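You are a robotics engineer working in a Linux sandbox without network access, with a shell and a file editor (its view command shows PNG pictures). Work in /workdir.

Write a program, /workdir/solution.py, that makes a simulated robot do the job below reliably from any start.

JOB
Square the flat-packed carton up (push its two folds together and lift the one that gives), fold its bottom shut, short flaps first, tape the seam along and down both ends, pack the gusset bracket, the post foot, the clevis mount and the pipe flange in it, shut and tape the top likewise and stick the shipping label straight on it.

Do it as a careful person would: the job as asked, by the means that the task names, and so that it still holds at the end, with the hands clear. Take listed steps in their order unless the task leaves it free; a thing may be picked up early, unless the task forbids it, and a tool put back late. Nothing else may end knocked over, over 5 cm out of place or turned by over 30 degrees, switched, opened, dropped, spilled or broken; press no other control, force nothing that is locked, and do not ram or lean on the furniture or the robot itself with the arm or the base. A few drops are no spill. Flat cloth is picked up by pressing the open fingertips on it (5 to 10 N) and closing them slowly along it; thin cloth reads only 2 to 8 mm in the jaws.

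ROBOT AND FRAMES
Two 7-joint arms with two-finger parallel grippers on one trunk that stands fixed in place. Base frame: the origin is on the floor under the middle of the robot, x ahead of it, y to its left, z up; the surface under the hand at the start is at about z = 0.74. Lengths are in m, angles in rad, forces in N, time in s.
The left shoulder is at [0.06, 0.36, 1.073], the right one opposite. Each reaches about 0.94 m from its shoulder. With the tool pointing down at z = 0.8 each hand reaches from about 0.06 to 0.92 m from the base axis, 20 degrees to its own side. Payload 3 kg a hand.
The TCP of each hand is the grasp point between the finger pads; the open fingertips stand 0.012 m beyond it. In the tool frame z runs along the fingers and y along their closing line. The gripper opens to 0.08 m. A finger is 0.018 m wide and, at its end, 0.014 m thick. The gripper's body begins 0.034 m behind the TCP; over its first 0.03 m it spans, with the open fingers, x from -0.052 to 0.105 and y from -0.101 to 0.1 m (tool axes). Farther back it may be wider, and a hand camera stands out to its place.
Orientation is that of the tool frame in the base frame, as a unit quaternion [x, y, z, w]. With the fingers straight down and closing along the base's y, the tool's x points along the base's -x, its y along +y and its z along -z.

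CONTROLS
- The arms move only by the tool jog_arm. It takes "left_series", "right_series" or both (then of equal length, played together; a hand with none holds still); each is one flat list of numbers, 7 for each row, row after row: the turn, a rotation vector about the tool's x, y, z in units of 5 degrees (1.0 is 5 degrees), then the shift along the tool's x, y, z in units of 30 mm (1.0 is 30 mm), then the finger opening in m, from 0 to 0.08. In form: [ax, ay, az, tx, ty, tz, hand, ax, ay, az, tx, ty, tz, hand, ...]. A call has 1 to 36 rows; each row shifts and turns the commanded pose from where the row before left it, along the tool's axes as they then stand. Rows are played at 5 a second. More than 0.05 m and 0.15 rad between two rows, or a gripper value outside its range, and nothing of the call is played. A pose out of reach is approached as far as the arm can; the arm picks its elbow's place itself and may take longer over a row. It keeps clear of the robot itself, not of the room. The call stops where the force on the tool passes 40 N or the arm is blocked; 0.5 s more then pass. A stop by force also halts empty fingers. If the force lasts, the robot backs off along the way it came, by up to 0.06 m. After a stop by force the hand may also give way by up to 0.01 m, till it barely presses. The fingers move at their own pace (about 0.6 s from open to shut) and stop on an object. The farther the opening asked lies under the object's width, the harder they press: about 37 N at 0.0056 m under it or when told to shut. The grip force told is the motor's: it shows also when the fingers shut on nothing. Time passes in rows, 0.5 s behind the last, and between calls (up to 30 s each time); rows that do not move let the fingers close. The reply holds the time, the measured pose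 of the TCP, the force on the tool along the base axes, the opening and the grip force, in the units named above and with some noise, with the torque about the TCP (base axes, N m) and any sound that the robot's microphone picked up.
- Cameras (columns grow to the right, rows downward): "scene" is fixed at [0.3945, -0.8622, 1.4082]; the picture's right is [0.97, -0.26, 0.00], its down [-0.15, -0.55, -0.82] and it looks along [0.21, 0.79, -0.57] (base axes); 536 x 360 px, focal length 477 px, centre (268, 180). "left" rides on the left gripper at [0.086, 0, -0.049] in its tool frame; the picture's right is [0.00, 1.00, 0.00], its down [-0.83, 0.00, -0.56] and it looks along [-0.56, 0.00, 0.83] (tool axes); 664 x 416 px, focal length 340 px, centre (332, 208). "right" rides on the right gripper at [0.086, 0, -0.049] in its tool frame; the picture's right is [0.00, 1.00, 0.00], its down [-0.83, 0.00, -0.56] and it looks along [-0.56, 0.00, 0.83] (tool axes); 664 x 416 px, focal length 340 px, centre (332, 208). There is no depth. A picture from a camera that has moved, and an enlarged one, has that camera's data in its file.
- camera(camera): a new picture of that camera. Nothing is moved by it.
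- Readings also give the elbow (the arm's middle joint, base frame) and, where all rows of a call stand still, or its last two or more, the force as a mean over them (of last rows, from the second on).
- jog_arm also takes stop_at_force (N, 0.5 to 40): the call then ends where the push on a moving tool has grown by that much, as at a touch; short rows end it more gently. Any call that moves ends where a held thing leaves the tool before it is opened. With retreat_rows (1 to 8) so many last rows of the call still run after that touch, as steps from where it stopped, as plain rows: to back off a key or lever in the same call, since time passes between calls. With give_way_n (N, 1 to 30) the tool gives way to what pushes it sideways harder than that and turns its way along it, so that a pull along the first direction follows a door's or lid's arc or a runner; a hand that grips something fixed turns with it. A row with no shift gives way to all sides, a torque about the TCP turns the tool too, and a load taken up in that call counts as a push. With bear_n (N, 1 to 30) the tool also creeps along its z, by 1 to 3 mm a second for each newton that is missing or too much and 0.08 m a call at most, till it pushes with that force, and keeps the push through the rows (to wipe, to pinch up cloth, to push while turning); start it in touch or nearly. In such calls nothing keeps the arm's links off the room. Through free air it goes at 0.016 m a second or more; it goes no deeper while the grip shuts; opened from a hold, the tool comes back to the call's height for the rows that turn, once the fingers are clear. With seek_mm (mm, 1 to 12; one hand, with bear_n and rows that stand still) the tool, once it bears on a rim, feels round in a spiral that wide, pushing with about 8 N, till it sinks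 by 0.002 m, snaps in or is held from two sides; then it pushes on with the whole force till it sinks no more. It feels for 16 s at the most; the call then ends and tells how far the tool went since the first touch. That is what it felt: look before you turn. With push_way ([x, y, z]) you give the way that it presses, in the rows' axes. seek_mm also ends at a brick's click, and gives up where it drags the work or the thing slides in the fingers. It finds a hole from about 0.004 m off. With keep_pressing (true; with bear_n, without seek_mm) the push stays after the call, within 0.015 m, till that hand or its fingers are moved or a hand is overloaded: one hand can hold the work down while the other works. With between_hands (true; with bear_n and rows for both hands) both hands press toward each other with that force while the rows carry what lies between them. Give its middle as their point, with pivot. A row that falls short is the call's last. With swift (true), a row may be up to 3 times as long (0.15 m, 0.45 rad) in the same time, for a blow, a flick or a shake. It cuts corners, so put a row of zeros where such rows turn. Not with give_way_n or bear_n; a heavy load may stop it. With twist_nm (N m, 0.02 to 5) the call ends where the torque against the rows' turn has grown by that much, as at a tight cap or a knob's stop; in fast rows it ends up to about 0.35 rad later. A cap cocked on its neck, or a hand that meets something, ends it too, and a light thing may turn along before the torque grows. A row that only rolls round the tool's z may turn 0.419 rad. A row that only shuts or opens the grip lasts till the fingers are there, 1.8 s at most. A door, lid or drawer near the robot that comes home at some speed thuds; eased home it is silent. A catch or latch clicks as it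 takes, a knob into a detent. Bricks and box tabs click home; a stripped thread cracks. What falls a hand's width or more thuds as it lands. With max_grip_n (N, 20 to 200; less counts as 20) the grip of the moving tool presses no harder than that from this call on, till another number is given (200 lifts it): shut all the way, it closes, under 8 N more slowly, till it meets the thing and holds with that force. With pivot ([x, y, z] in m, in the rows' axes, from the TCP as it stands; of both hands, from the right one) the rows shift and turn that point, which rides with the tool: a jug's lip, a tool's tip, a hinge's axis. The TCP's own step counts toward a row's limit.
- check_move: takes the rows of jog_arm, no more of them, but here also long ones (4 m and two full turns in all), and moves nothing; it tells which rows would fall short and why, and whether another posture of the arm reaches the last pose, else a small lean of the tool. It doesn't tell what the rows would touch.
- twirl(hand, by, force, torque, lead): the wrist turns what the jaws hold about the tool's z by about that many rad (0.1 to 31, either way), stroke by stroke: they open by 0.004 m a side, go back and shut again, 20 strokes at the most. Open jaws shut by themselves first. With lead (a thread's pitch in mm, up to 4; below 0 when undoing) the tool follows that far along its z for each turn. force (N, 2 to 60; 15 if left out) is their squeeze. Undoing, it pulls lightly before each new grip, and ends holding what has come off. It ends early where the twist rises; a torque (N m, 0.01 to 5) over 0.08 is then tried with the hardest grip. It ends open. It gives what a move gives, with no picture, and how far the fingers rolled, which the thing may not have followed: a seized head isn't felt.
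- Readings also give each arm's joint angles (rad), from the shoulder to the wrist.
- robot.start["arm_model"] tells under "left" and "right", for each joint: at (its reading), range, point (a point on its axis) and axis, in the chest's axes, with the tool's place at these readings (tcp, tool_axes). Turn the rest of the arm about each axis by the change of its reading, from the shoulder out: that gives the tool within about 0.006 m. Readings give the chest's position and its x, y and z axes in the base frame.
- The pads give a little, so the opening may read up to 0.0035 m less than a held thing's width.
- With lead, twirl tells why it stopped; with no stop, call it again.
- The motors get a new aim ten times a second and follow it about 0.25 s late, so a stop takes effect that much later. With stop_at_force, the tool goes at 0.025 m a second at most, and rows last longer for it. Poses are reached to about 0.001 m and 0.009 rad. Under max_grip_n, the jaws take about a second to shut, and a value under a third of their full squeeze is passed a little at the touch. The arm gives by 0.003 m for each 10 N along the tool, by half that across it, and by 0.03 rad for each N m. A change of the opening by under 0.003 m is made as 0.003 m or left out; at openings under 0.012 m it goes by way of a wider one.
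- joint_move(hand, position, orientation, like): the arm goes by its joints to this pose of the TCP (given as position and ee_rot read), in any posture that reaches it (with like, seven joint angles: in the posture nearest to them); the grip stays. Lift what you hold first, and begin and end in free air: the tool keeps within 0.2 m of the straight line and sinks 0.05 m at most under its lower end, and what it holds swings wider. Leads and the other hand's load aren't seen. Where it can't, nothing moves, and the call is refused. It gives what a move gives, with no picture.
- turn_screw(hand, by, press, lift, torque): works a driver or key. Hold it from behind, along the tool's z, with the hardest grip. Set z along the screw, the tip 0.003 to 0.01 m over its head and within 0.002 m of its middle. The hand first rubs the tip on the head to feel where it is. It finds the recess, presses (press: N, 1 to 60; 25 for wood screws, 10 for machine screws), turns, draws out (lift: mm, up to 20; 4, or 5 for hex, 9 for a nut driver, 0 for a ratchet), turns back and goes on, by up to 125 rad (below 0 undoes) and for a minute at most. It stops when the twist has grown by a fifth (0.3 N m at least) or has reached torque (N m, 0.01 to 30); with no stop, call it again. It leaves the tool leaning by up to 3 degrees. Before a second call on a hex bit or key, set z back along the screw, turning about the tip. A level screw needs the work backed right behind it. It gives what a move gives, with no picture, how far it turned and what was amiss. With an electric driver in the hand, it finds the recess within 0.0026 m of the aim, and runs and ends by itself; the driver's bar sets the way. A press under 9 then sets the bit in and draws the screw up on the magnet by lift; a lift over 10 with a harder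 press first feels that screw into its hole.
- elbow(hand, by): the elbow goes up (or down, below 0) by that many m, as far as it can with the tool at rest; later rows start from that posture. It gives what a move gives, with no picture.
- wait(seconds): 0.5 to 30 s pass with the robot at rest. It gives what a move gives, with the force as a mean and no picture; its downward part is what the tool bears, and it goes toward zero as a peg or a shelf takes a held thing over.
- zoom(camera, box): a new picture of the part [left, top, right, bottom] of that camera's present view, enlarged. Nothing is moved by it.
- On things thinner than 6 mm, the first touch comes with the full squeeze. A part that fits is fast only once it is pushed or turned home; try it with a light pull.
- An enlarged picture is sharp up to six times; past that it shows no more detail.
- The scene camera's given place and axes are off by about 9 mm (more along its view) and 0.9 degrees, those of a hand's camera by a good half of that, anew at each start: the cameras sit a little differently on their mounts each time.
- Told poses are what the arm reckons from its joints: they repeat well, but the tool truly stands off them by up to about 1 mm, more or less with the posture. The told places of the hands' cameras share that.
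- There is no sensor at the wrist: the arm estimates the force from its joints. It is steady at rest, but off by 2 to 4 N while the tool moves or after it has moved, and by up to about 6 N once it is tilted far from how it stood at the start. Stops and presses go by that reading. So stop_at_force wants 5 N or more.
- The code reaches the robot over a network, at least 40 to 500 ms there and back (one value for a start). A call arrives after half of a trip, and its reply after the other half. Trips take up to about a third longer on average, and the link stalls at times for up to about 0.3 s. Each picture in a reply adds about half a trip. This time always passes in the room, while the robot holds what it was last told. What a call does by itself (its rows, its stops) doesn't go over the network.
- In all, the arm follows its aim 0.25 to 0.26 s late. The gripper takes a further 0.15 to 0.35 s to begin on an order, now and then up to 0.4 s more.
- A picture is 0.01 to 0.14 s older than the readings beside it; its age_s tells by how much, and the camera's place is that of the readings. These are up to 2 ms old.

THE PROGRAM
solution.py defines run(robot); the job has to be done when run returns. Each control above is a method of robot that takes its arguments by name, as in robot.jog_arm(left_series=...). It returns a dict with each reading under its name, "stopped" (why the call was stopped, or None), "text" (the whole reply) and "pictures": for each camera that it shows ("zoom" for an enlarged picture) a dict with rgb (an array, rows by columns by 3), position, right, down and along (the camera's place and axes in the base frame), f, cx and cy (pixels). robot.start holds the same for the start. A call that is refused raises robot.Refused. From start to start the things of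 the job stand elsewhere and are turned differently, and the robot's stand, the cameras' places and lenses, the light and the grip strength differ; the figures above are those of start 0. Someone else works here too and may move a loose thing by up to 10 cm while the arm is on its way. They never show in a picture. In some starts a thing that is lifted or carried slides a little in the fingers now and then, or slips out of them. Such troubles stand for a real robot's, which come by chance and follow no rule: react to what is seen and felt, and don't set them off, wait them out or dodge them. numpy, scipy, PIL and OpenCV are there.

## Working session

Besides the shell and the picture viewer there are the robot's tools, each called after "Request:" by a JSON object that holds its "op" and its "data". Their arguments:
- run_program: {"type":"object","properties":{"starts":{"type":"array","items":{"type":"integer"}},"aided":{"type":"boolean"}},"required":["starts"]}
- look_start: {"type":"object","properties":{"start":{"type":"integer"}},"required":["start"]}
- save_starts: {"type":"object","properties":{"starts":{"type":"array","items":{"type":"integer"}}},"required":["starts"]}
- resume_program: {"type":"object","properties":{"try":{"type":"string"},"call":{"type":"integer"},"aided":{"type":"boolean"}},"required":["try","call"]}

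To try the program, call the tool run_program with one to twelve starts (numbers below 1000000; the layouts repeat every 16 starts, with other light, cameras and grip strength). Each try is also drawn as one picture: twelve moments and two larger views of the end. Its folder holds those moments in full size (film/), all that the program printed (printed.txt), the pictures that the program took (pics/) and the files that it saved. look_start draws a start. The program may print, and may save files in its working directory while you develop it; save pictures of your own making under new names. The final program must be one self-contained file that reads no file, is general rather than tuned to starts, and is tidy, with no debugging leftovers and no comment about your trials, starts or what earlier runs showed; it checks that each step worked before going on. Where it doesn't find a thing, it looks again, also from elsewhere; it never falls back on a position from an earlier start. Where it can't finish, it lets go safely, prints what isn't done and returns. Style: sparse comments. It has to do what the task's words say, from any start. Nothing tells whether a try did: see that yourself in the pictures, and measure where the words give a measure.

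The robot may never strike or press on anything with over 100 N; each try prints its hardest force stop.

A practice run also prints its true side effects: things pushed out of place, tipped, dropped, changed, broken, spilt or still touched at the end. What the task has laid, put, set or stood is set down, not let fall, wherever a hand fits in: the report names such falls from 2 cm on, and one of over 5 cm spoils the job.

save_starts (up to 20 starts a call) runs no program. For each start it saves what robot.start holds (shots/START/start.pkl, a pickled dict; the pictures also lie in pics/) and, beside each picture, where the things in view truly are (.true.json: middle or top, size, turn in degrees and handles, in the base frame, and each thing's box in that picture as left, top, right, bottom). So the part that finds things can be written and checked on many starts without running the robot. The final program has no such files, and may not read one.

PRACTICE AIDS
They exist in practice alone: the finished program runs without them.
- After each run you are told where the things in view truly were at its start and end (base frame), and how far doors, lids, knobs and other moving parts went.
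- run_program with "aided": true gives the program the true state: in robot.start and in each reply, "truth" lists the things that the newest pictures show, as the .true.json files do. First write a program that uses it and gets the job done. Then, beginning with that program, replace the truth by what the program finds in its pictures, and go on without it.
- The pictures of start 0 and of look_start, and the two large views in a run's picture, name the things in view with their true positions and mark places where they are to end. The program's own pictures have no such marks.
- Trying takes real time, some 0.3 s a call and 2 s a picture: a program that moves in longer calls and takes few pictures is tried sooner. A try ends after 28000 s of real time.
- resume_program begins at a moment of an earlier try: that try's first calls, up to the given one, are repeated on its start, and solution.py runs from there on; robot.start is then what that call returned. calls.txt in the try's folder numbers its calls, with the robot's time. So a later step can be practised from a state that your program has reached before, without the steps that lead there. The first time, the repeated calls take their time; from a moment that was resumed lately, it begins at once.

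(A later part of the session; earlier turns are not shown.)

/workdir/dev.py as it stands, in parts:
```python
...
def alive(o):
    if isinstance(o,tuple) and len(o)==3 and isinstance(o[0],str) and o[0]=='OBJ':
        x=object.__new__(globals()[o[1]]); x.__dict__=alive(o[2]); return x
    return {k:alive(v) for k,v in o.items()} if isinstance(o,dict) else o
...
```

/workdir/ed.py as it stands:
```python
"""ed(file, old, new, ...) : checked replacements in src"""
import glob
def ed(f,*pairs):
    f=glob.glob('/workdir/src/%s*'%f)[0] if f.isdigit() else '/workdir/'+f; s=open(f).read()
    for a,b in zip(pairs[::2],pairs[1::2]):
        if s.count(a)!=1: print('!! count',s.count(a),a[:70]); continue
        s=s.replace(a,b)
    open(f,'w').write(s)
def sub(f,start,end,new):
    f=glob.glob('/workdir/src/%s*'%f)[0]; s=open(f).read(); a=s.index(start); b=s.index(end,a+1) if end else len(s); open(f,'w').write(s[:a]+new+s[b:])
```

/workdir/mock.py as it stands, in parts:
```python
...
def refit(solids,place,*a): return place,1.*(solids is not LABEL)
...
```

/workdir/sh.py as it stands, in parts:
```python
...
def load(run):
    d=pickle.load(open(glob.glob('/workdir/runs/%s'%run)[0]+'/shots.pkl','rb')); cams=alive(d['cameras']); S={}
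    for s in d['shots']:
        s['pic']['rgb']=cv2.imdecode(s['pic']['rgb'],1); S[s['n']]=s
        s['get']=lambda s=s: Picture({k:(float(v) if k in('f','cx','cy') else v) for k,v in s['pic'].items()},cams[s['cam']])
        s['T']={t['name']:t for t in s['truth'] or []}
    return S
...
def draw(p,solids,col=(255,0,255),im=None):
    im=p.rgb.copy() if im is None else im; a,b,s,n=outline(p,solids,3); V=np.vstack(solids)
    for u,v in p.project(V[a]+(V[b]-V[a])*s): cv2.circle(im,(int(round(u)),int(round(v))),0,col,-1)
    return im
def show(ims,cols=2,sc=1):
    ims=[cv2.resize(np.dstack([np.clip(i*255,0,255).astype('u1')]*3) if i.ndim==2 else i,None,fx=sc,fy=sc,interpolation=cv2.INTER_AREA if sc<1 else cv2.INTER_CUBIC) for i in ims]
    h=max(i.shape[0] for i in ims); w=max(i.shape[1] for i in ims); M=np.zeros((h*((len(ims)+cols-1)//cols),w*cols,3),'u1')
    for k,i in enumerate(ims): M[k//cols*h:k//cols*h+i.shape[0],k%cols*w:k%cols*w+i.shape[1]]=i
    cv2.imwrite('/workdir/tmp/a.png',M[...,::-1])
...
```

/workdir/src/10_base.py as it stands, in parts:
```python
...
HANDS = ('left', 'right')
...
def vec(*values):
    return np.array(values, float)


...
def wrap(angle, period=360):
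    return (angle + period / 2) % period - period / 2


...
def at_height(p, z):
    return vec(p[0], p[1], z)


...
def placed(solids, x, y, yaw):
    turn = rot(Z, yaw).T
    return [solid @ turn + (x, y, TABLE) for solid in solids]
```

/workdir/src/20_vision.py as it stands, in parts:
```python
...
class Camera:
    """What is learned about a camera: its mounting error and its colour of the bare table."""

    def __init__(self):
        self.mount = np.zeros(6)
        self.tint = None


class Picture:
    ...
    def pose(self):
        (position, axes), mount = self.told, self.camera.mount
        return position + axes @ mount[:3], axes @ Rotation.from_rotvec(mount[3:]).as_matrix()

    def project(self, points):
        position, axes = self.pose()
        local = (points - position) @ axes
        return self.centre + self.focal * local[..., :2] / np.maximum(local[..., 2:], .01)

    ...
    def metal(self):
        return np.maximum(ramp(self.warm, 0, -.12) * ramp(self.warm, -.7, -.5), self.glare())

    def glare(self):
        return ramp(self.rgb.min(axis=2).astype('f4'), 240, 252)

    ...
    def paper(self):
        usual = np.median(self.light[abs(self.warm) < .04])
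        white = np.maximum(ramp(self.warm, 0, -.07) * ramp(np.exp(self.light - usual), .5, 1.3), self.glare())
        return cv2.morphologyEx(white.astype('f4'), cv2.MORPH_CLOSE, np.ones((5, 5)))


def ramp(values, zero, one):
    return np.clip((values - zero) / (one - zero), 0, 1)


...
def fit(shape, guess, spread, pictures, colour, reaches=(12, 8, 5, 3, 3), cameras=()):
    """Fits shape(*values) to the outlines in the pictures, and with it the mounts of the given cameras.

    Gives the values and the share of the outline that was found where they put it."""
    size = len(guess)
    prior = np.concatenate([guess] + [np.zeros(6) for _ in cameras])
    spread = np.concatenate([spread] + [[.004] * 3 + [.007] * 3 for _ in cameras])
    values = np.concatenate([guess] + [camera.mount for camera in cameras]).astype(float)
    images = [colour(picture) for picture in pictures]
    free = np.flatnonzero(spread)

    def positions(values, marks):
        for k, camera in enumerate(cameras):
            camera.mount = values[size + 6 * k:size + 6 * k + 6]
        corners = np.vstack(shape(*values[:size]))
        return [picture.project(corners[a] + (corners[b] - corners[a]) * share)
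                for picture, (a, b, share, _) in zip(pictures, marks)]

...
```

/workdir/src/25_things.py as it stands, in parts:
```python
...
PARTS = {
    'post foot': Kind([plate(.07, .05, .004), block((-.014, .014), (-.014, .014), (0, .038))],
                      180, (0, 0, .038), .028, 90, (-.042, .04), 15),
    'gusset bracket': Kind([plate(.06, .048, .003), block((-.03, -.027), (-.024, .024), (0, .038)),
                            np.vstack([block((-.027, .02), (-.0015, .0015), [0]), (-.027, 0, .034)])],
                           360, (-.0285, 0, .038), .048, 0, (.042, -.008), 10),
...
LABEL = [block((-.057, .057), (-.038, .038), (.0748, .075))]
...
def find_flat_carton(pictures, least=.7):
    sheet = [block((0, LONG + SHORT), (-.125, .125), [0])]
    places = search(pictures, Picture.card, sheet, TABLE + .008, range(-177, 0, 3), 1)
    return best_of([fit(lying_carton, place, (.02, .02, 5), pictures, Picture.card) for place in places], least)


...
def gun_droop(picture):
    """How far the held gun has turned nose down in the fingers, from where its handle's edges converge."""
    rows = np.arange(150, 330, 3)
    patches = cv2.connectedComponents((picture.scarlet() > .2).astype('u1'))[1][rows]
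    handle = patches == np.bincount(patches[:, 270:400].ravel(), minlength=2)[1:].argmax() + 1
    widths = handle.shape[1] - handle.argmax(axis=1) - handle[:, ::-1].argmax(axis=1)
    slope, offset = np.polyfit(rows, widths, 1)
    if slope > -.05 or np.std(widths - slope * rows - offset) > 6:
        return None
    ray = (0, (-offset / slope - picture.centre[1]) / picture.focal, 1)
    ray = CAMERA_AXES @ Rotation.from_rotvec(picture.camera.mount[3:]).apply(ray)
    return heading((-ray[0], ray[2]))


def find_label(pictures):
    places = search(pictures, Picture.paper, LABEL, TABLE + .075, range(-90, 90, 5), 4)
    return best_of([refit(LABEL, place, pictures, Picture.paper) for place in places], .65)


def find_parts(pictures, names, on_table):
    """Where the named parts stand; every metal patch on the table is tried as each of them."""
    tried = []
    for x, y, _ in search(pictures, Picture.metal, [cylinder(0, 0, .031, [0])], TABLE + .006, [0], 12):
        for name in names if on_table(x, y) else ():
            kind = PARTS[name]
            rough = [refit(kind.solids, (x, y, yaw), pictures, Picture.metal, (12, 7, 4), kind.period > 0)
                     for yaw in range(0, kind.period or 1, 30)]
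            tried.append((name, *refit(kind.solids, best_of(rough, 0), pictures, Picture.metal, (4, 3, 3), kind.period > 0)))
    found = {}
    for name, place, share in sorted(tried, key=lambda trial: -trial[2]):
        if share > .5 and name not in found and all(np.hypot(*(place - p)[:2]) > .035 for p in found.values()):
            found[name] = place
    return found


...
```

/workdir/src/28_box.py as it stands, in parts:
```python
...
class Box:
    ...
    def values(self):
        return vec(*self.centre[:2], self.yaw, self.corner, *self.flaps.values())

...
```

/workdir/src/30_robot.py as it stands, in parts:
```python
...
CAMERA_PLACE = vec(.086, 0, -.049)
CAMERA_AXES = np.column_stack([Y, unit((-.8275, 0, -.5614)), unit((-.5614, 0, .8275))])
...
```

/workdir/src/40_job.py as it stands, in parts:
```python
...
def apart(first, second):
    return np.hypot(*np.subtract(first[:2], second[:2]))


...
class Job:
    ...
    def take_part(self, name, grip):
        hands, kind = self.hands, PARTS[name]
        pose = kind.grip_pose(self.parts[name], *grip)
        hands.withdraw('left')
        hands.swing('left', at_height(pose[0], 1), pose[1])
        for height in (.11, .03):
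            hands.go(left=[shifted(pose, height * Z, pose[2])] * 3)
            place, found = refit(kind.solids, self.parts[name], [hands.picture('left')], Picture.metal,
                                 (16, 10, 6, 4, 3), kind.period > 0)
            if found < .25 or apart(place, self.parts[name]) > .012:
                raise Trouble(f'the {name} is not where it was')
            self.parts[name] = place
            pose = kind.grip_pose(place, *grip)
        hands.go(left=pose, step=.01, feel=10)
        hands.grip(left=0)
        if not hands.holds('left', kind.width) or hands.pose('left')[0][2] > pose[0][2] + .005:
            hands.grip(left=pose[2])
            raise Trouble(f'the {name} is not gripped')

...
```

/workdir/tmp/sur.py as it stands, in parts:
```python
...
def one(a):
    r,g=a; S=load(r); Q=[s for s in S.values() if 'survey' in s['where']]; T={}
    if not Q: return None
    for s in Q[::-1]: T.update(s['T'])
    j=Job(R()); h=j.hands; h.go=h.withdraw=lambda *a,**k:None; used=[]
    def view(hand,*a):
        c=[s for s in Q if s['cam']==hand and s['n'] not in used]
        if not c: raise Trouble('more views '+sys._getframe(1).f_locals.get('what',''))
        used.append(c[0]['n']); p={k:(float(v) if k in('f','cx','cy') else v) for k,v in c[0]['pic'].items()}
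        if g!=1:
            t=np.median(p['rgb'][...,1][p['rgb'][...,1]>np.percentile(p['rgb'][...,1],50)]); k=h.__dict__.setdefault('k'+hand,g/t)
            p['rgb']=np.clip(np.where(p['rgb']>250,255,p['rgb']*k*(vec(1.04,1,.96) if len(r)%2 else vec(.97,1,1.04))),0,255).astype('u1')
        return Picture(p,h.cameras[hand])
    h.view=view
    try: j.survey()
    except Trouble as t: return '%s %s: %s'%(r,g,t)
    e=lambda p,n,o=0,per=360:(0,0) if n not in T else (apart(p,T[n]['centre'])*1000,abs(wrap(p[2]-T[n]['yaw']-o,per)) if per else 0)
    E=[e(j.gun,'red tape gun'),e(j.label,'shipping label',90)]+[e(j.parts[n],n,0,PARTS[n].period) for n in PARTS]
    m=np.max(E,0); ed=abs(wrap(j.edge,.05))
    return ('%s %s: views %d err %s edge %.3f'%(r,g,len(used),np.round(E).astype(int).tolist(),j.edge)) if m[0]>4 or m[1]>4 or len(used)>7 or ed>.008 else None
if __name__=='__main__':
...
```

```bash
cd /workdir && cat > tmp/c5.py <<'E'
exec(open('/workdir/sh.py').read())
def pics(S,cams,ns): return [Picture({k:(float(v) if k in('f','cx','cy') else v) for k,v in S[n]['pic'].items()},cams[S[n]['cam']]) for n in ns]
for r in ('068_start24','068_start27'):
    S=load(r); ns=[n for n in S if 'survey' in S[n]['where']]; cams={h:Camera() for h in HANDS}; P=pics(S,cams,ns)
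    l0=find_flat_carton(P[:2],0)
    for n,p in zip(ns,P):
        c=S[n]['T'].get('flat-packed carton'); l,f=fit(lying_carton,l0,(.02,.02,5),[p],Picture.card,(14,10,6,4,3,3)); a=S[n]['aim'][S[n]['cam']]
        print(r[9:],n,S[n]['cam'][0],l.round(4),round(f,2),c and (c['centre'],c['yaw']),'age',S[n]['pic'].get('age_s'),'cam-aim',((p.told[0]-a[0]-a[1]@CAMERA_PLACE)*1000).round(1),Rotation.from_matrix((a[1]@CAMERA_AXES).T@p.told[1]).as_rotvec().round(3))
E
python3 tmp/c5.py; grep -E "^(11|12|13) " runs/068_start27/calls.txt | cut -c1-250
```

```text
24 4 l [  0.6433  -0.0949 -75.1616] 0.59 ([0.679, -0.186, 0.742], -74.0) age 0.02 cam-aim [-0.4  1.  -0.7] [ 0.    -0.001  0.004]
24 7 r [  0.6484  -0.0908 -74.3669] 0.7 ([0.679, -0.186, 0.742], -74.0) age 0.032 cam-aim [-0.3 -0.7  0.3] [-0.001 -0.001 -0.001]
24 10 l [  0.6479  -0.0936 -75.1038] 0.5 ([0.679, -0.186, 0.742], -74.0) age 0.04 cam-aim [ 0.   0.3 -0.2] [-0.001  0.003  0.006]
24 13 l [  0.6473  -0.087  -75.0558] 0.45 ([0.679, -0.186, 0.742], -74.0) age 0.027 cam-aim [-0.5  1.  -0.6] [-0.004 -0.    -0.004]
24 16 l [  0.6442  -0.0894 -75.1648] 0.64 ([0.679, -0.186, 0.742], -74.0) age 0.047 cam-aim [ 0.2  0.1 -0.7] [ 0.    -0.002  0.001]
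24 19 r [  0.6496  -0.0889 -74.1286] 0.67 ([0.679, -0.186, 0.742], -74.0) age 0.036 cam-aim [-0.2 -0.3  0.6] [ 0.001 -0.003  0.003]
24 22 r [  0.6503  -0.0864 -74.1118] 0.84 ([0.679, -0.186, 0.742], -74.0) age 0.046 cam-aim [-0.8 -0.4  0. ] [-0.002 -0.003  0.004]
24 25 l [  0.643   -0.1012 -75.1309] 0.11 ([0.679, -0.186, 0.742], -74.0) age 0.045 cam-aim [-0.3  0.7 -0. ] [-0.001  0.001  0.001]
24 29 l [  0.649   -0.0917 -75.085 ] 0.17 ([0.679, -0.186, 0.742], -74.0) age 0.039 cam-aim [-0.   0.9 -0.1] [-0.005  0.001  0.001]
27 4 l [  0.6372  -0.11   -90.0922] 0.75 ([0.628, -0.218, 0.742], -91.0) age 0.03 cam-aim [ 0.7 -0.   0. ] [ 0.     0.001 -0.001]
27 7 r [  0.6197  -0.1032 -90.5184] 0.56 ([0.628, -0.218, 0.742], -91.0) age 0.042 cam-aim [-1.1 -0.4  0.7] [ 0.002  0.005 -0.002]
27 10 l [  0.6336  -0.1112 -90.1634] 1.0 None age 0.042 cam-aim [ 0.5  0.2 -0.2] [ 0.001  0.001 -0.007]
27 13 l [  0.6289  -0.1166 -89.9385] 0.99 ([0.628, -0.218, 0.742], -91.0) age 0.036 cam-aim [ 0.2  0.4 -0.7] [-0.003  0.    -0.006]
27 16 l [  0.6332  -0.118  -90.0074] 0.71 ([0.628, -0.218, 0.742], -91.0) age 0.022 cam-aim [ 0.   0.5 -0.9] [-0.004  0.    -0.   ]
27 19 r [  0.621   -0.0988 -90.5042] 0.53 ([0.628, -0.218, 0.742], -91.0) age 0.026 cam-aim [-0.8 -0.2  0.3] [ 0.001  0.002 -0.006]
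27 22 r [  0.6112  -0.1204 -90.5737] 0.57 ([0.628, -0.218, 0.742], -91.0) age 0.019 cam-aim [-1.6  0.9  0.5] [-0.001 -0.001  0.002]
27 25 l [  0.6393  -0.1134 -90.0848] 0.23 ([0.628, -0.218, 0.742], -91.0) age 0.039 cam-aim [ 0.4  0.6 -0.6] [-0.002 -0.001  0.004]
11 17.1 s joint_move
12 18.4 s jog_arm
13 18.7 s camera
```

```bash
cd /workdir && cat > tmp/c5.py <<'E'
exec(open('/workdir/sh.py').read())
def pics(S,cams,ns): return [Picture({k:(float(v) if k in('f','cx','cy') else v) for k,v in S[n]['pic'].items()},cams[S[n]['cam']]) for n in ns]
for r in ('068_start24','068_start27','068_start22'):
    S=load(r); ns=[n for n in S if 'survey' in S[n]['where']][:7]; cams={h:Camera() for h in HANDS}; P=pics(S,cams,ns)
    l0=find_flat_carton(P[:2],0)
    for h in HANDS:
        A=[p for p in P if p.camera is cams[h]]
        l,f=fit(lying_carton,l0,(.02,.02,5),[A[1]],Picture.card,(14,10,6,4,3,3))
        l,f=fit(lying_carton,l,(.02,.02,5),A,Picture.card,(14,10,6,4,3,3),[cams[h]])
        print(r,h,l.round(4),round(f,2),(cams[h].mount*1000).round(1),[round(float(fit(lying_carton,l,(1e-6,1e-6,1e-6),[p],Picture.card,(3,))[1]),2) for p in A])
    l,f=fit(lying_carton,l,(.02,.02,5),P,Picture.card,(6,4,3,3),list(cams.values()))
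    print('  joint',l.round(4),round(f,2),(cams['left'].mount*1000).round(1),(cams['right'].mount*1000).round(1),[round(float(fit(lying_carton,l,(1e-6,1e-6,1e-6),[p],Picture.card,(3,))[1]),2) for p in P])
E
python3 tmp/c5.py
```

```text
068_start24 left [  0.6515  -0.0836 -74.2804] 0.99 [  2.7   1.6  16.9  -0.8   2.1 -13.8] [0.75, 0.99, 0.98, 0.67]
068_start24 right [  0.6501  -0.0861 -74.2691] 1.0 [-1.2  3.  -4.1  2.2  3.3  4.5] [0.92, 1.0, 1.0]
  joint [  0.6502  -0.0858 -74.2989] 0.9 [  0.3   0.1  16.4  -1.9   2.6 -13.3] [-1.2  3.  -4.   2.   3.5  4.9] [0.75, 0.91, 0.99, 0.58, 0.44, 1.0, 1.0]
068_start27 left [  0.6299  -0.1118 -90.6804] 1.0 [ 2.7 -5.4 -1.  -1.3 -7.6  9.2] [0.75, 1.0, 1.0, 0.7]
068_start27 right [  0.6278  -0.1154 -91.0216] 1.0 [-12.5  -0.6   9.2  -5.7  -1.1  10.2] [0.99, 1.0, 1.0]
  joint [  0.6269  -0.115  -90.775 ] 0.9 [-0.9 -8.9 -2.3 -2.8 -6.8 10.2] [-12.6  -1.4   9.3  -7.8  -0.2   6.9] [0.75, 0.99, 1.0, 0.54, 0.37, 1.0, 1.0]
068_start22 left [  0.7014  -0.1589 -91.9796] 0.96 [ 0.6  0.5  5.5  2.5  4.9 -2.4] [0.62, 0.95, 0.95, 0.62]
068_start22 right [  0.7028  -0.1614 -92.128 ] 0.95 [ 0.4  0.3 -0.9 -2.2  1.8 -3.7] [0.91, 0.96, 0.94]
  joint [  0.7012  -0.1595 -92.0539] 0.9 [ 0.3 -0.1  5.7  1.5  4.7 -1.8] [ 1.7 -1.1 -1.3 -2.6  2.8 -4.5] [0.62, 0.92, 0.96, 0.95, 0.62, 0.97, 0.58]
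```

```bash
cd /workdir && python3 - <<'E'
from ed import *
ed('20','''    """What is learned about a camera: its mounting error and its colour of the bare table."""

    def __init__(self):
        self.mount = np.zeros(6)
''','''    """What is learned about a camera: its colour of the bare table and its error (shift, turn, its arm's offset)."""
    SPREAD = .005, .005, .009, .007, .007, .007, .0012, .0012

    def __init__(self):
        self.mount = np.zeros(8)
''',
"return position + axes @ mount[:3], axes @ Rotation.from_rotvec(mount[3:]).as_matrix()",
"return position + axes @ mount[:3] + at_height(mount[6:], 0), axes @ Rotation.from_rotvec(mount[3:6]).as_matrix()",
"[np.zeros(6) for _ in cameras]","[np.zeros(8) for _ in cameras]",
"[[.004] * 3 + [.007] * 3 for _ in cameras]","[Camera.SPREAD for _ in cameras]",
"values[size + 6 * k:size + 6 * k + 6]","values[size + 8 * k:size + 8 * k + 8]",
"""        return np.maximum(ramp(self.warm, 0, -.12) * ramp(self.warm, -.7, -.5), self.glare())
""","""        dark = ramp(self.light - self.table_light(), -.35, -.7) * ramp(self.warm, .3, .2)
        return np.maximum(np.maximum(ramp(self.warm, 0, -.12), dark) * ramp(self.warm, -.7, -.5), self.glare())

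    def table_light(self):
        return np.median(self.light[abs(self.warm) <= max(.04, abs(self.warm).min())])
""",
"""        usual = np.median(self.light[abs(self.warm) < .04])
        white = np.maximum(ramp(self.warm, 0, -.07) * ramp(np.exp(self.light - usual), .5, 1.3), self.glare())
""","""        white = np.maximum(ramp(self.warm, 0, -.07) * ramp(np.exp(self.light - self.table_light()), .5, 1.3), self.glare())
""")
ed('25',"picture.camera.mount[3:])","picture.camera.mount[3:6])","for place in places], .65)","for place in places], .55)")
for f in ('sh.py','dev.py'):
    ed(f,"x.__dict__=alive(o[2]); return x","x.__dict__=alive(o[2]); o[1]=='Camera' and setattr(x,'mount',np.r_[x.mount,0,0][:8]); return x")
ed('tmp/sur.py',"    m=np.max(E,0); ed=abs(wrap(j.edge,.05))\n","    m=np.max(E,0); ed=abs(wrap(j.edge,.05)); sh=[round(float(refit(PARTS[n].solids,j.parts[n],Q2,Picture.metal,(3,))[1]),2) for n in PARTS]\n    if os.environ.get('ALL'): return r[2:]+' '+str(np.round(E,0).astype(int)[:,0].tolist())+str(sh)+' %.2f'%refit(LABEL,j.label,Q2,Picture.paper,(3,))[1]\n",
"        return Picture(p,h.cameras[hand])","        x=Picture(p,h.cameras[hand]); hand=='left' and len([u for u in used if S[u]['cam']=='left']) in(1,4) and Q2.append(x); return x","used=[]","used=[]; Q2=[]",
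"(0,0) if n not in T else (apart(p,T[n]['centre'])*1000","(0,0) if n not in T else (apart(p,T[n]['centre'])*1000")
E
ALL=1 python3 tmp/sur.py 1 054 068
```

```text
4_start1 [0, 1, 1, 9, 1, 1][1.0, 0.55, 0.99, 0.82] 0.99
4_start12 [0, 0, 1, 1, 1, 0][1.0, 0.66, 0.92, 1.0] 0.97
4_start14 [0, 0, 0, 0, 0, 1][1.0, 0.82, 1.0, 0.81] 0.98
4_start15 [0, 1, 1, 1, 1, 2][0.83, 0.85, 0.95, 0.66] 0.98
4_start2 [2, 2, 3, 2, 2, 2][0.79, 0.77, 0.99, 1.0] 1.00
4_start3 [1, 1, 1, 1, 1, 1][1.0, 0.88, 1.0, 1.0] 1.00
4_start4 [2, 1, 2, 1, 1, 2][0.92, 0.71, 0.97, 0.92] 1.00
4_start7 [1, 1, 2, 0, 0, 1][0.85, 0.86, 1.0, 0.98] 1.00
4_start8 [1, 1, 0, 1, 1, 1][0.89, 0.74, 0.96, 1.0] 0.75
4_start9 [0, 0, 1, 1, 1, 1][0.93, 0.73, 1.0, 0.84] 1.00
8_start17 [1, 1, 1, 7, 1, 0][1.0, 0.62, 1.0, 0.83] 0.98
8_start18 [1, 1, 1, 1, 1, 1][1.0, 0.92, 1.0, 1.0] 1.00
8_start19 [1, 0, 1, 1, 0, 1][0.93, 0.93, 1.0, 1.0] 1.00
8_start20 [1, 1, 1, 1, 0, 0][0.98, 0.83, 0.99, 1.0] 0.96
8_start22 [0, 1, 1, 0, 0, 1][0.86, 0.81, 0.95, 0.88] 1.00
8_start24 [1, 1, 0, 1, 0, 1][0.94, 0.9, 0.97, 1.0] 0.74
8_start25 [0, 1, 1, 1, 1, 1][0.9, 0.81, 1.0, 0.81] 1.00
8_start27 [1, 2, 2, 2, 2, 2][0.97, 0.9, 0.69, 1.0] 0.98
8_start28 [1, 1, 1, 0, 1, 1][1.0, 0.81, 0.93, 1.0] 0.95
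8_start29 [1, 1, 1, 2, 1, 1][0.78, 0.85, 0.91, 0.73] 1.00
20 done
```

```bash
cd /workdir && cat > tmp/c1.py <<'E'
exec(open('/workdir/sh.py').read())
ims=[]
def crop(p,im,c,r=40):
    u,v=p.project(vec(*c)).astype(int); im=im if im.ndim==3 else np.dstack([(im*255).astype('u1')]*3)
    return cv2.resize(cv2.getRectSubPix(im,(2*r,2*r),(float(u),float(v))),(300,300),interpolation=cv2.INTER_CUBIC)
for r in ('054_start1','068_start17'):
    S=load(r); P=[S[n]['get']() for n in (4,16)]; t=S[4]['T']['gusset bracket']; K=PARTS['gusset bracket']
    q=find_parts(P,list(PARTS),lambda x,y:.4<x<.62 and .1<y<.35)['gusset bracket']; print(q,t['centre'],t['yaw'],refit(K.solids,(*t['centre'][:2],t['yaw']),P,Picture.metal,(4,3,3)))
    for p in P: ims+=[crop(p,draw(p,placed(K.solids,*q)),t['centre']),crop(p,p.metal(),t['centre'])]
show(ims,4,1)
E
python3 tmp/c1.py; grep -h took runs/068*/log.txt | cut -c1-140 | awk '{print $4,$5,$7,$8,$9,$10,$11,$12,$13}' | sort | head -70 | awk '{printf "%s; ", $0}' | sed 's/array//g; s/  */ /g'
```

```text
[ 0.43808391  0.12893434 70.93848519] [0.438, 0.126, 0.759] -109.0 (array([   0.43738598,    0.12577188, -109.98112355]), np.float64(0.7263157894736842))
[  0.43984031   0.13286138 250.44251535] [0.438, 0.126, 0.759] -109.0 (array([   0.43732797,    0.12511938, -109.21902261]), np.float64(0.7083333333333334))
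clevis mount 0.0275 [0.82] (([-3., -2., 16.]), -78.0, 0,; clevis mount 0.0275 [0.9] (([-8., 2., 15.]), 125.0, 0,; clevis mount 0.0276 [0.74] (([-1., -2., 22.]), 133.0, 0,; clevis mount 0.0276 [0.82] (([ 3., -1., 22.]), 71.0,; clevis mount 0.0277 [0.45] (([ 1., 1., 17.]), 145.0,; clevis mount 0.0277 [0.59] (([-11., 3., 14.]), -180.0, 0,; clevis mount 0.0277 [0.77] (([-4., -1., 16.]), 177.0, 0,; clevis mount 0.0277 [0.78] (([ 0., -0., 22.]), -62.0,; clevis mount 0.0277 [0.79] (([-2., -1., 16.]), -135.0, 0,; clevis mount 0.0278 [0.75] (([-5., -1., 15.]), 90.0, 0,; clevis mount 0.0278 [0.78] (([-1., -1., 16.]), -163.0, 0,; clevis mount 0.0278 [0.8] (([-2., -1., 17.]), 45.0, 0,; clevis mount 0.0355 [0.84] (([ 3., -2., 39.]), 71.0,; gusset bracket 0.0475 [0.34] (([-31., -1., 14.]), 47.0, 0,; gusset bracket 0.0475 [0.46] (([-33., -2., 10.]), -46.0, 0,; gusset bracket 0.0475 [0.88] (([30., -1., 19.]), 142.0, 0,; gusset bracket 0.0476 [0.26] (([-30., -1., 18.]), -91.0, 0,; gusset bracket 0.0476 [0.66] (([-28., -2., 19.]), -94.0, 0,; gusset bracket 0.0476 [0.78] (([-31., -1., 14.]), -1.0, 0,; gusset bracket 0.0477 [0.33] (([-28., -0., 19.]), -77.0, 0,; gusset bracket 0.0477 [0.41] (([-31., -1., 14.]), -90.0, 0,; gusset bracket 0.0477 [0.43] (([-36., 4., 13.]), 178.0, 0,; gusset bracket 0.0477 [0.4] (([-21., -1., 25.]), -42.0, 0,; gusset bracket 0.0477 [0.68] (([31., 2., 11.]), 132.0, 0,; gusset bracket 0.0478 [0.39] (([-33., -2., 13.]), 0.0, 0,; gusset bracket 0.0478 [0.42] (([-30., -0., 14.]), -109.0, 0,; gusset bracket 0.0479 [0.46] (([-35., 2., 13.]), 1.0, 0,; gusset bracket 0.0479 [0.48] (([-33., 1., 19.]), -82.0, 0,; gusset bracket 0.0676 [0.0] (([-78., 60., 49.]), -91.0, 0,; gusset bracket 0.0678 [0.0] (([-128., -21., 27.]), 178.0, 0,; gusset bracket 0.068 [0.06] (([-15., 0.,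 49.]), -82.0, 0,; pipe flange 0.0258 [0.57] (([ 1., -1., 24.]), -107.0,; pipe flange 0.0258 [0.74] (([-1., -2., 18.]), -166.0, 0,; pipe flange 0.0259 [0.97] (([-0., -1., 19.]), 138.0, 0,; pipe flange 0.0262 [0.55] (([-1., 2., 18.]), 31.0, 0,; pipe flange 0.0262 [0.65] (([-3., 2., 18.]), 30.0, 0,; pipe flange 0.0262 [0.65] (([-3., 2., 18.]), 31.0, 0,; pipe flange 0.0265 [0.85] (([-2., -0., 19.]), 52.0, 0,; pipe flange 0.0266 [0.49] (([-3., 1., 18.]), -143.0, 0,; pipe flange 0.0267 [0.65] (([-4., -0., 18.]), -115.0, 0,; pipe flange 0.047 [0.0] (([ 60., -56., 48.]), -166.0,; post foot 0.0296 [0.73] (([-5., -2., 18.]), 157.0, 0,; post foot 0.0297 [0.48] (([-10., 1., 17.]), 104.0, 0,; post foot 0.0297 [0.74] (([ 2., -2., 19.]), -84.0,; post foot 0.0297 [0.78] (([-5., -1., 18.]), -45.0, 0,; post foot 0.0298 [0.6] (([ 2., -3., 19.]), -94.0,; post foot 0.0298 [0.75] (([-8., 2., 17.]), 168.0, 0,; post foot 0.0298 [0.77] (([-5., -1., 19.]), -132.0, 0,; post foot 0.0298 [0.78] (([-5., -1., 19.]), -133.0, 0,; post foot 0.0298 [0.84] (([-2., -1., 19.]), 0.0, 0,; post foot 0.0298 [0.8] (([-5., -1., 18.]), -132.0, 0,; post foot 0.0299 [0.65] (([-6., -1., 18.]), 73.0, 0,; post foot 0.0299 [0.76] (([-3., -1., 19.]), -90.0, 0,; 
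```

View /workdir/tmp/a.png

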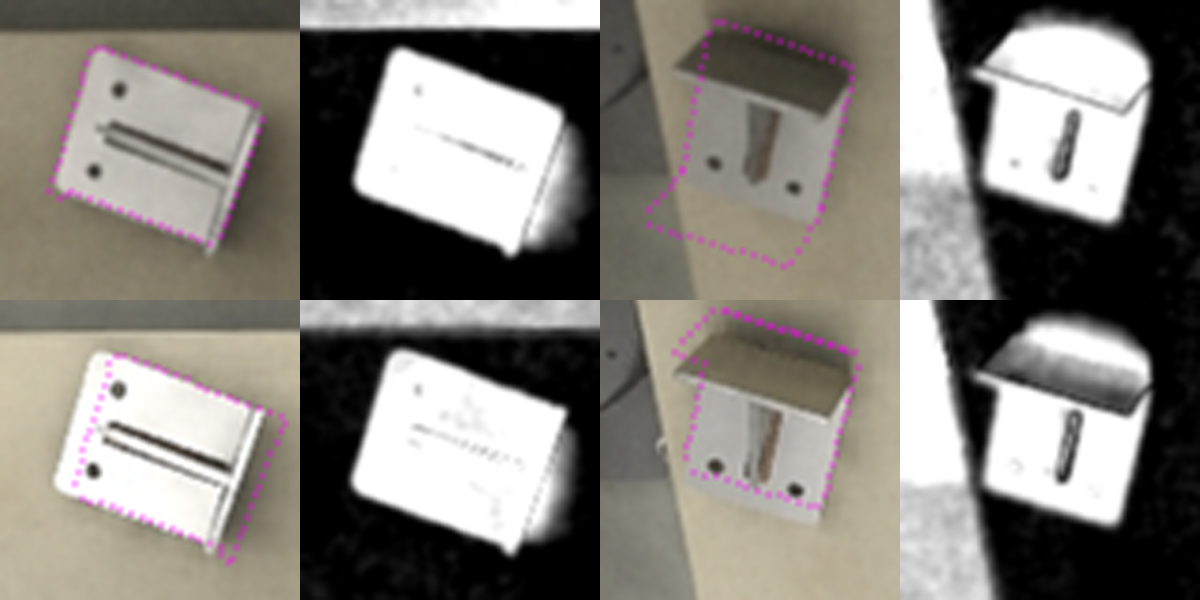

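```bash
cd /workdir && python3 - <<'E'
from ed import *
ed('20',"""        dark = ramp(self.light - self.table_light(), -.35, -.7) * ramp(self.warm, .3, .2)
        return np.maximum(np.maximum(ramp(self.warm, 0, -.12), dark) * ramp(self.warm, -.7, -.5), self.glare())

    def table_light(self):
        return np.median(self.light[abs(self.warm) <= max(.04, abs(self.warm).min())])
""","""        return np.maximum(ramp(self.warm, 0, -.12) * ramp(self.warm, -.7, -.5), self.glare())
""","""        white = np.maximum(ramp(self.warm, 0, -.07) * ramp(np.exp(self.light - self.table_light()), .5, 1.3), self.glare())
""","""        usual = np.median(self.light[abs(self.warm) <= max(.04, abs(self.warm).min())])
        white = np.maximum(ramp(self.warm, 0, -.07) * ramp(np.exp(self.light - usual), .5, 1.3), self.glare())
""")
ed('25',"if share > .5 and","if share > .42 and")
ed('40',"if found < .25 or apart(place, self.parts[name]) > .012:","if found < .15 or apart(place, self.parts[name]) > .012:")
E
ALL=1 python3 tmp/sur.py 1 054 068 | awk '{printf "%s; ", $0}'; echo; python3 tmp/sur.py 110,245
```

```text
4_start1 [0, 1, 1, 1, 1, 1][1.0, 0.66, 0.99, 0.82] 0.99; 4_start12 [0, 0, 1, 6, 1, 0][1.0, 0.72, 0.93, 1.0] 0.97; 4_start14 [0, 0, 0, 0, 0, 1][1.0, 0.78, 1.0, 0.81] 0.98; 4_start15 [0, 1, 1, 1, 1, 2][0.86, 0.85, 0.95, 0.66] 0.98; 4_start2 [2, 2, 3, 2, 2, 1][0.79, 0.75, 0.99, 1.0] 1.00; 4_start3 [1, 1, 1, 1, 1, 1][1.0, 0.89, 1.0, 1.0] 1.00; 4_start4 [2, 1, 2, 1, 1, 2][0.92, 0.61, 0.96, 0.87] 1.00; 4_start7 [1, 1, 2, 0, 0, 2][0.85, 0.85, 1.0, 0.95] 1.00; 4_start8 [1, 1, 0, 1, 1, 1][0.89, 0.66, 1.0, 1.0] 0.75; 4_start9 [0, 0, 1, 2, 1, 1][0.93, 0.52, 1.0, 0.84] 1.00; 8_start17 [1, 1, 1, 1, 1, 0][1.0, 0.66, 1.0, 0.8] 0.98; 8_start18 [1, 1, 1, 2, 1, 1][1.0, 0.74, 1.0, 1.0] 1.00; 8_start19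 [1, 0, 1, 1, 0, 1][0.94, 0.89, 1.0, 1.0] 1.00; 8_start20 [1, 1, 1, 2, 1, 1][0.98, 0.6, 0.97, 0.97] 0.96; 8_start22 [0, 1, 1, 2, 0, 1][0.86, 0.52, 0.95, 0.88] 1.00; 8_start24 [1, 1, 0, 1, 0, 1][0.94, 0.65, 0.97, 1.0] 0.74; 8_start25 [0, 1, 1, 2, 1, 1][0.9, 0.54, 1.0, 0.85] 1.00; 8_start27 [1, 2, 2, 2, 2, 2][0.99, 0.98, 0.72, 0.93] 0.98; 8_start28 [1, 1, 1, 6, 1, 1][1.0, 0.62, 0.93, 1.0] 0.95; 8_start29 [1, 1, 1, 2, 1, 1][0.8, 0.85, 0.9, 0.73] 1.00; 20 done; 
053_start12 110: views 7 err [[0, 0], [0, 0], [1, 0], [6, 0], [1, 0], [0, 0]] edge 0.350
053_start9 110: more views label
054_start12 110: views 7 err [[1, 0], [0, 1], [1, 0], [6, 0], [1, 0], [1, 0]] edge 0.350
054_start9 110: more views label
068_start25 110: more views whole set of parts
068_start28 110: views 7 err [[1, 0], [0, 1], [2, 0], [6, 0], [1, 1], [2, 0]] edge 0.350
068_start29 110: the flat carton is not clearly seen
053_start0 245: more views whole set of parts
053_start12 245: views 7 err [[0, 0], [0, 0], [1, 0], [6, 0], [1, 0], [1, 0]] edge 0.350
053_start2 245: more views whole set of parts
053_start8 245: more views whole set of parts
053_start9 245: more views whole set of parts
054_start12 245: views 7 err [[0, 0], [0, 0], [1, 0], [6, 0], [0, 0], [1, 0]] edge 0.350
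054_start2 245: more views whole set of parts
054_start3 245: more views whole set of parts
054_start4 245: views 7 err [[2, 1], [1, 0], [2, 0], [6, 0], [2, 0], [2, 0]] edge 0.449
054_start7 245: more views whole set of parts
054_start8 245: more views whole set of parts
054_start9 245: views 7 err [[0, 0], [0, 0], [1, 0], [1, 0], [80, 29], [1, 0]] edge 0.452
058_start14 245: views 7 err [[0, 0], [0, 0], [145, 23], [154, 66], [1, 0], [2, 0]] edge 0.353
058_start7 245: more views whole set of parts
068_start18 245: more views whole set of parts
068_start24 245: views 9 err [[1, 1], [1, 0], [1, 0], [1, 0], [0, 0], [1, 0]] edge 0.500
068_start28 245: views 7 err [[1, 0], [1, 0], [1, 1], [6, 0], [1, 1], [2, 0]] edge 0.350
068_start29 245: views 7 err [[1, 1], [1, 0], [100, 80], [100, 169], [1, 1], [0, 0]] edge 0.401
62 done
```

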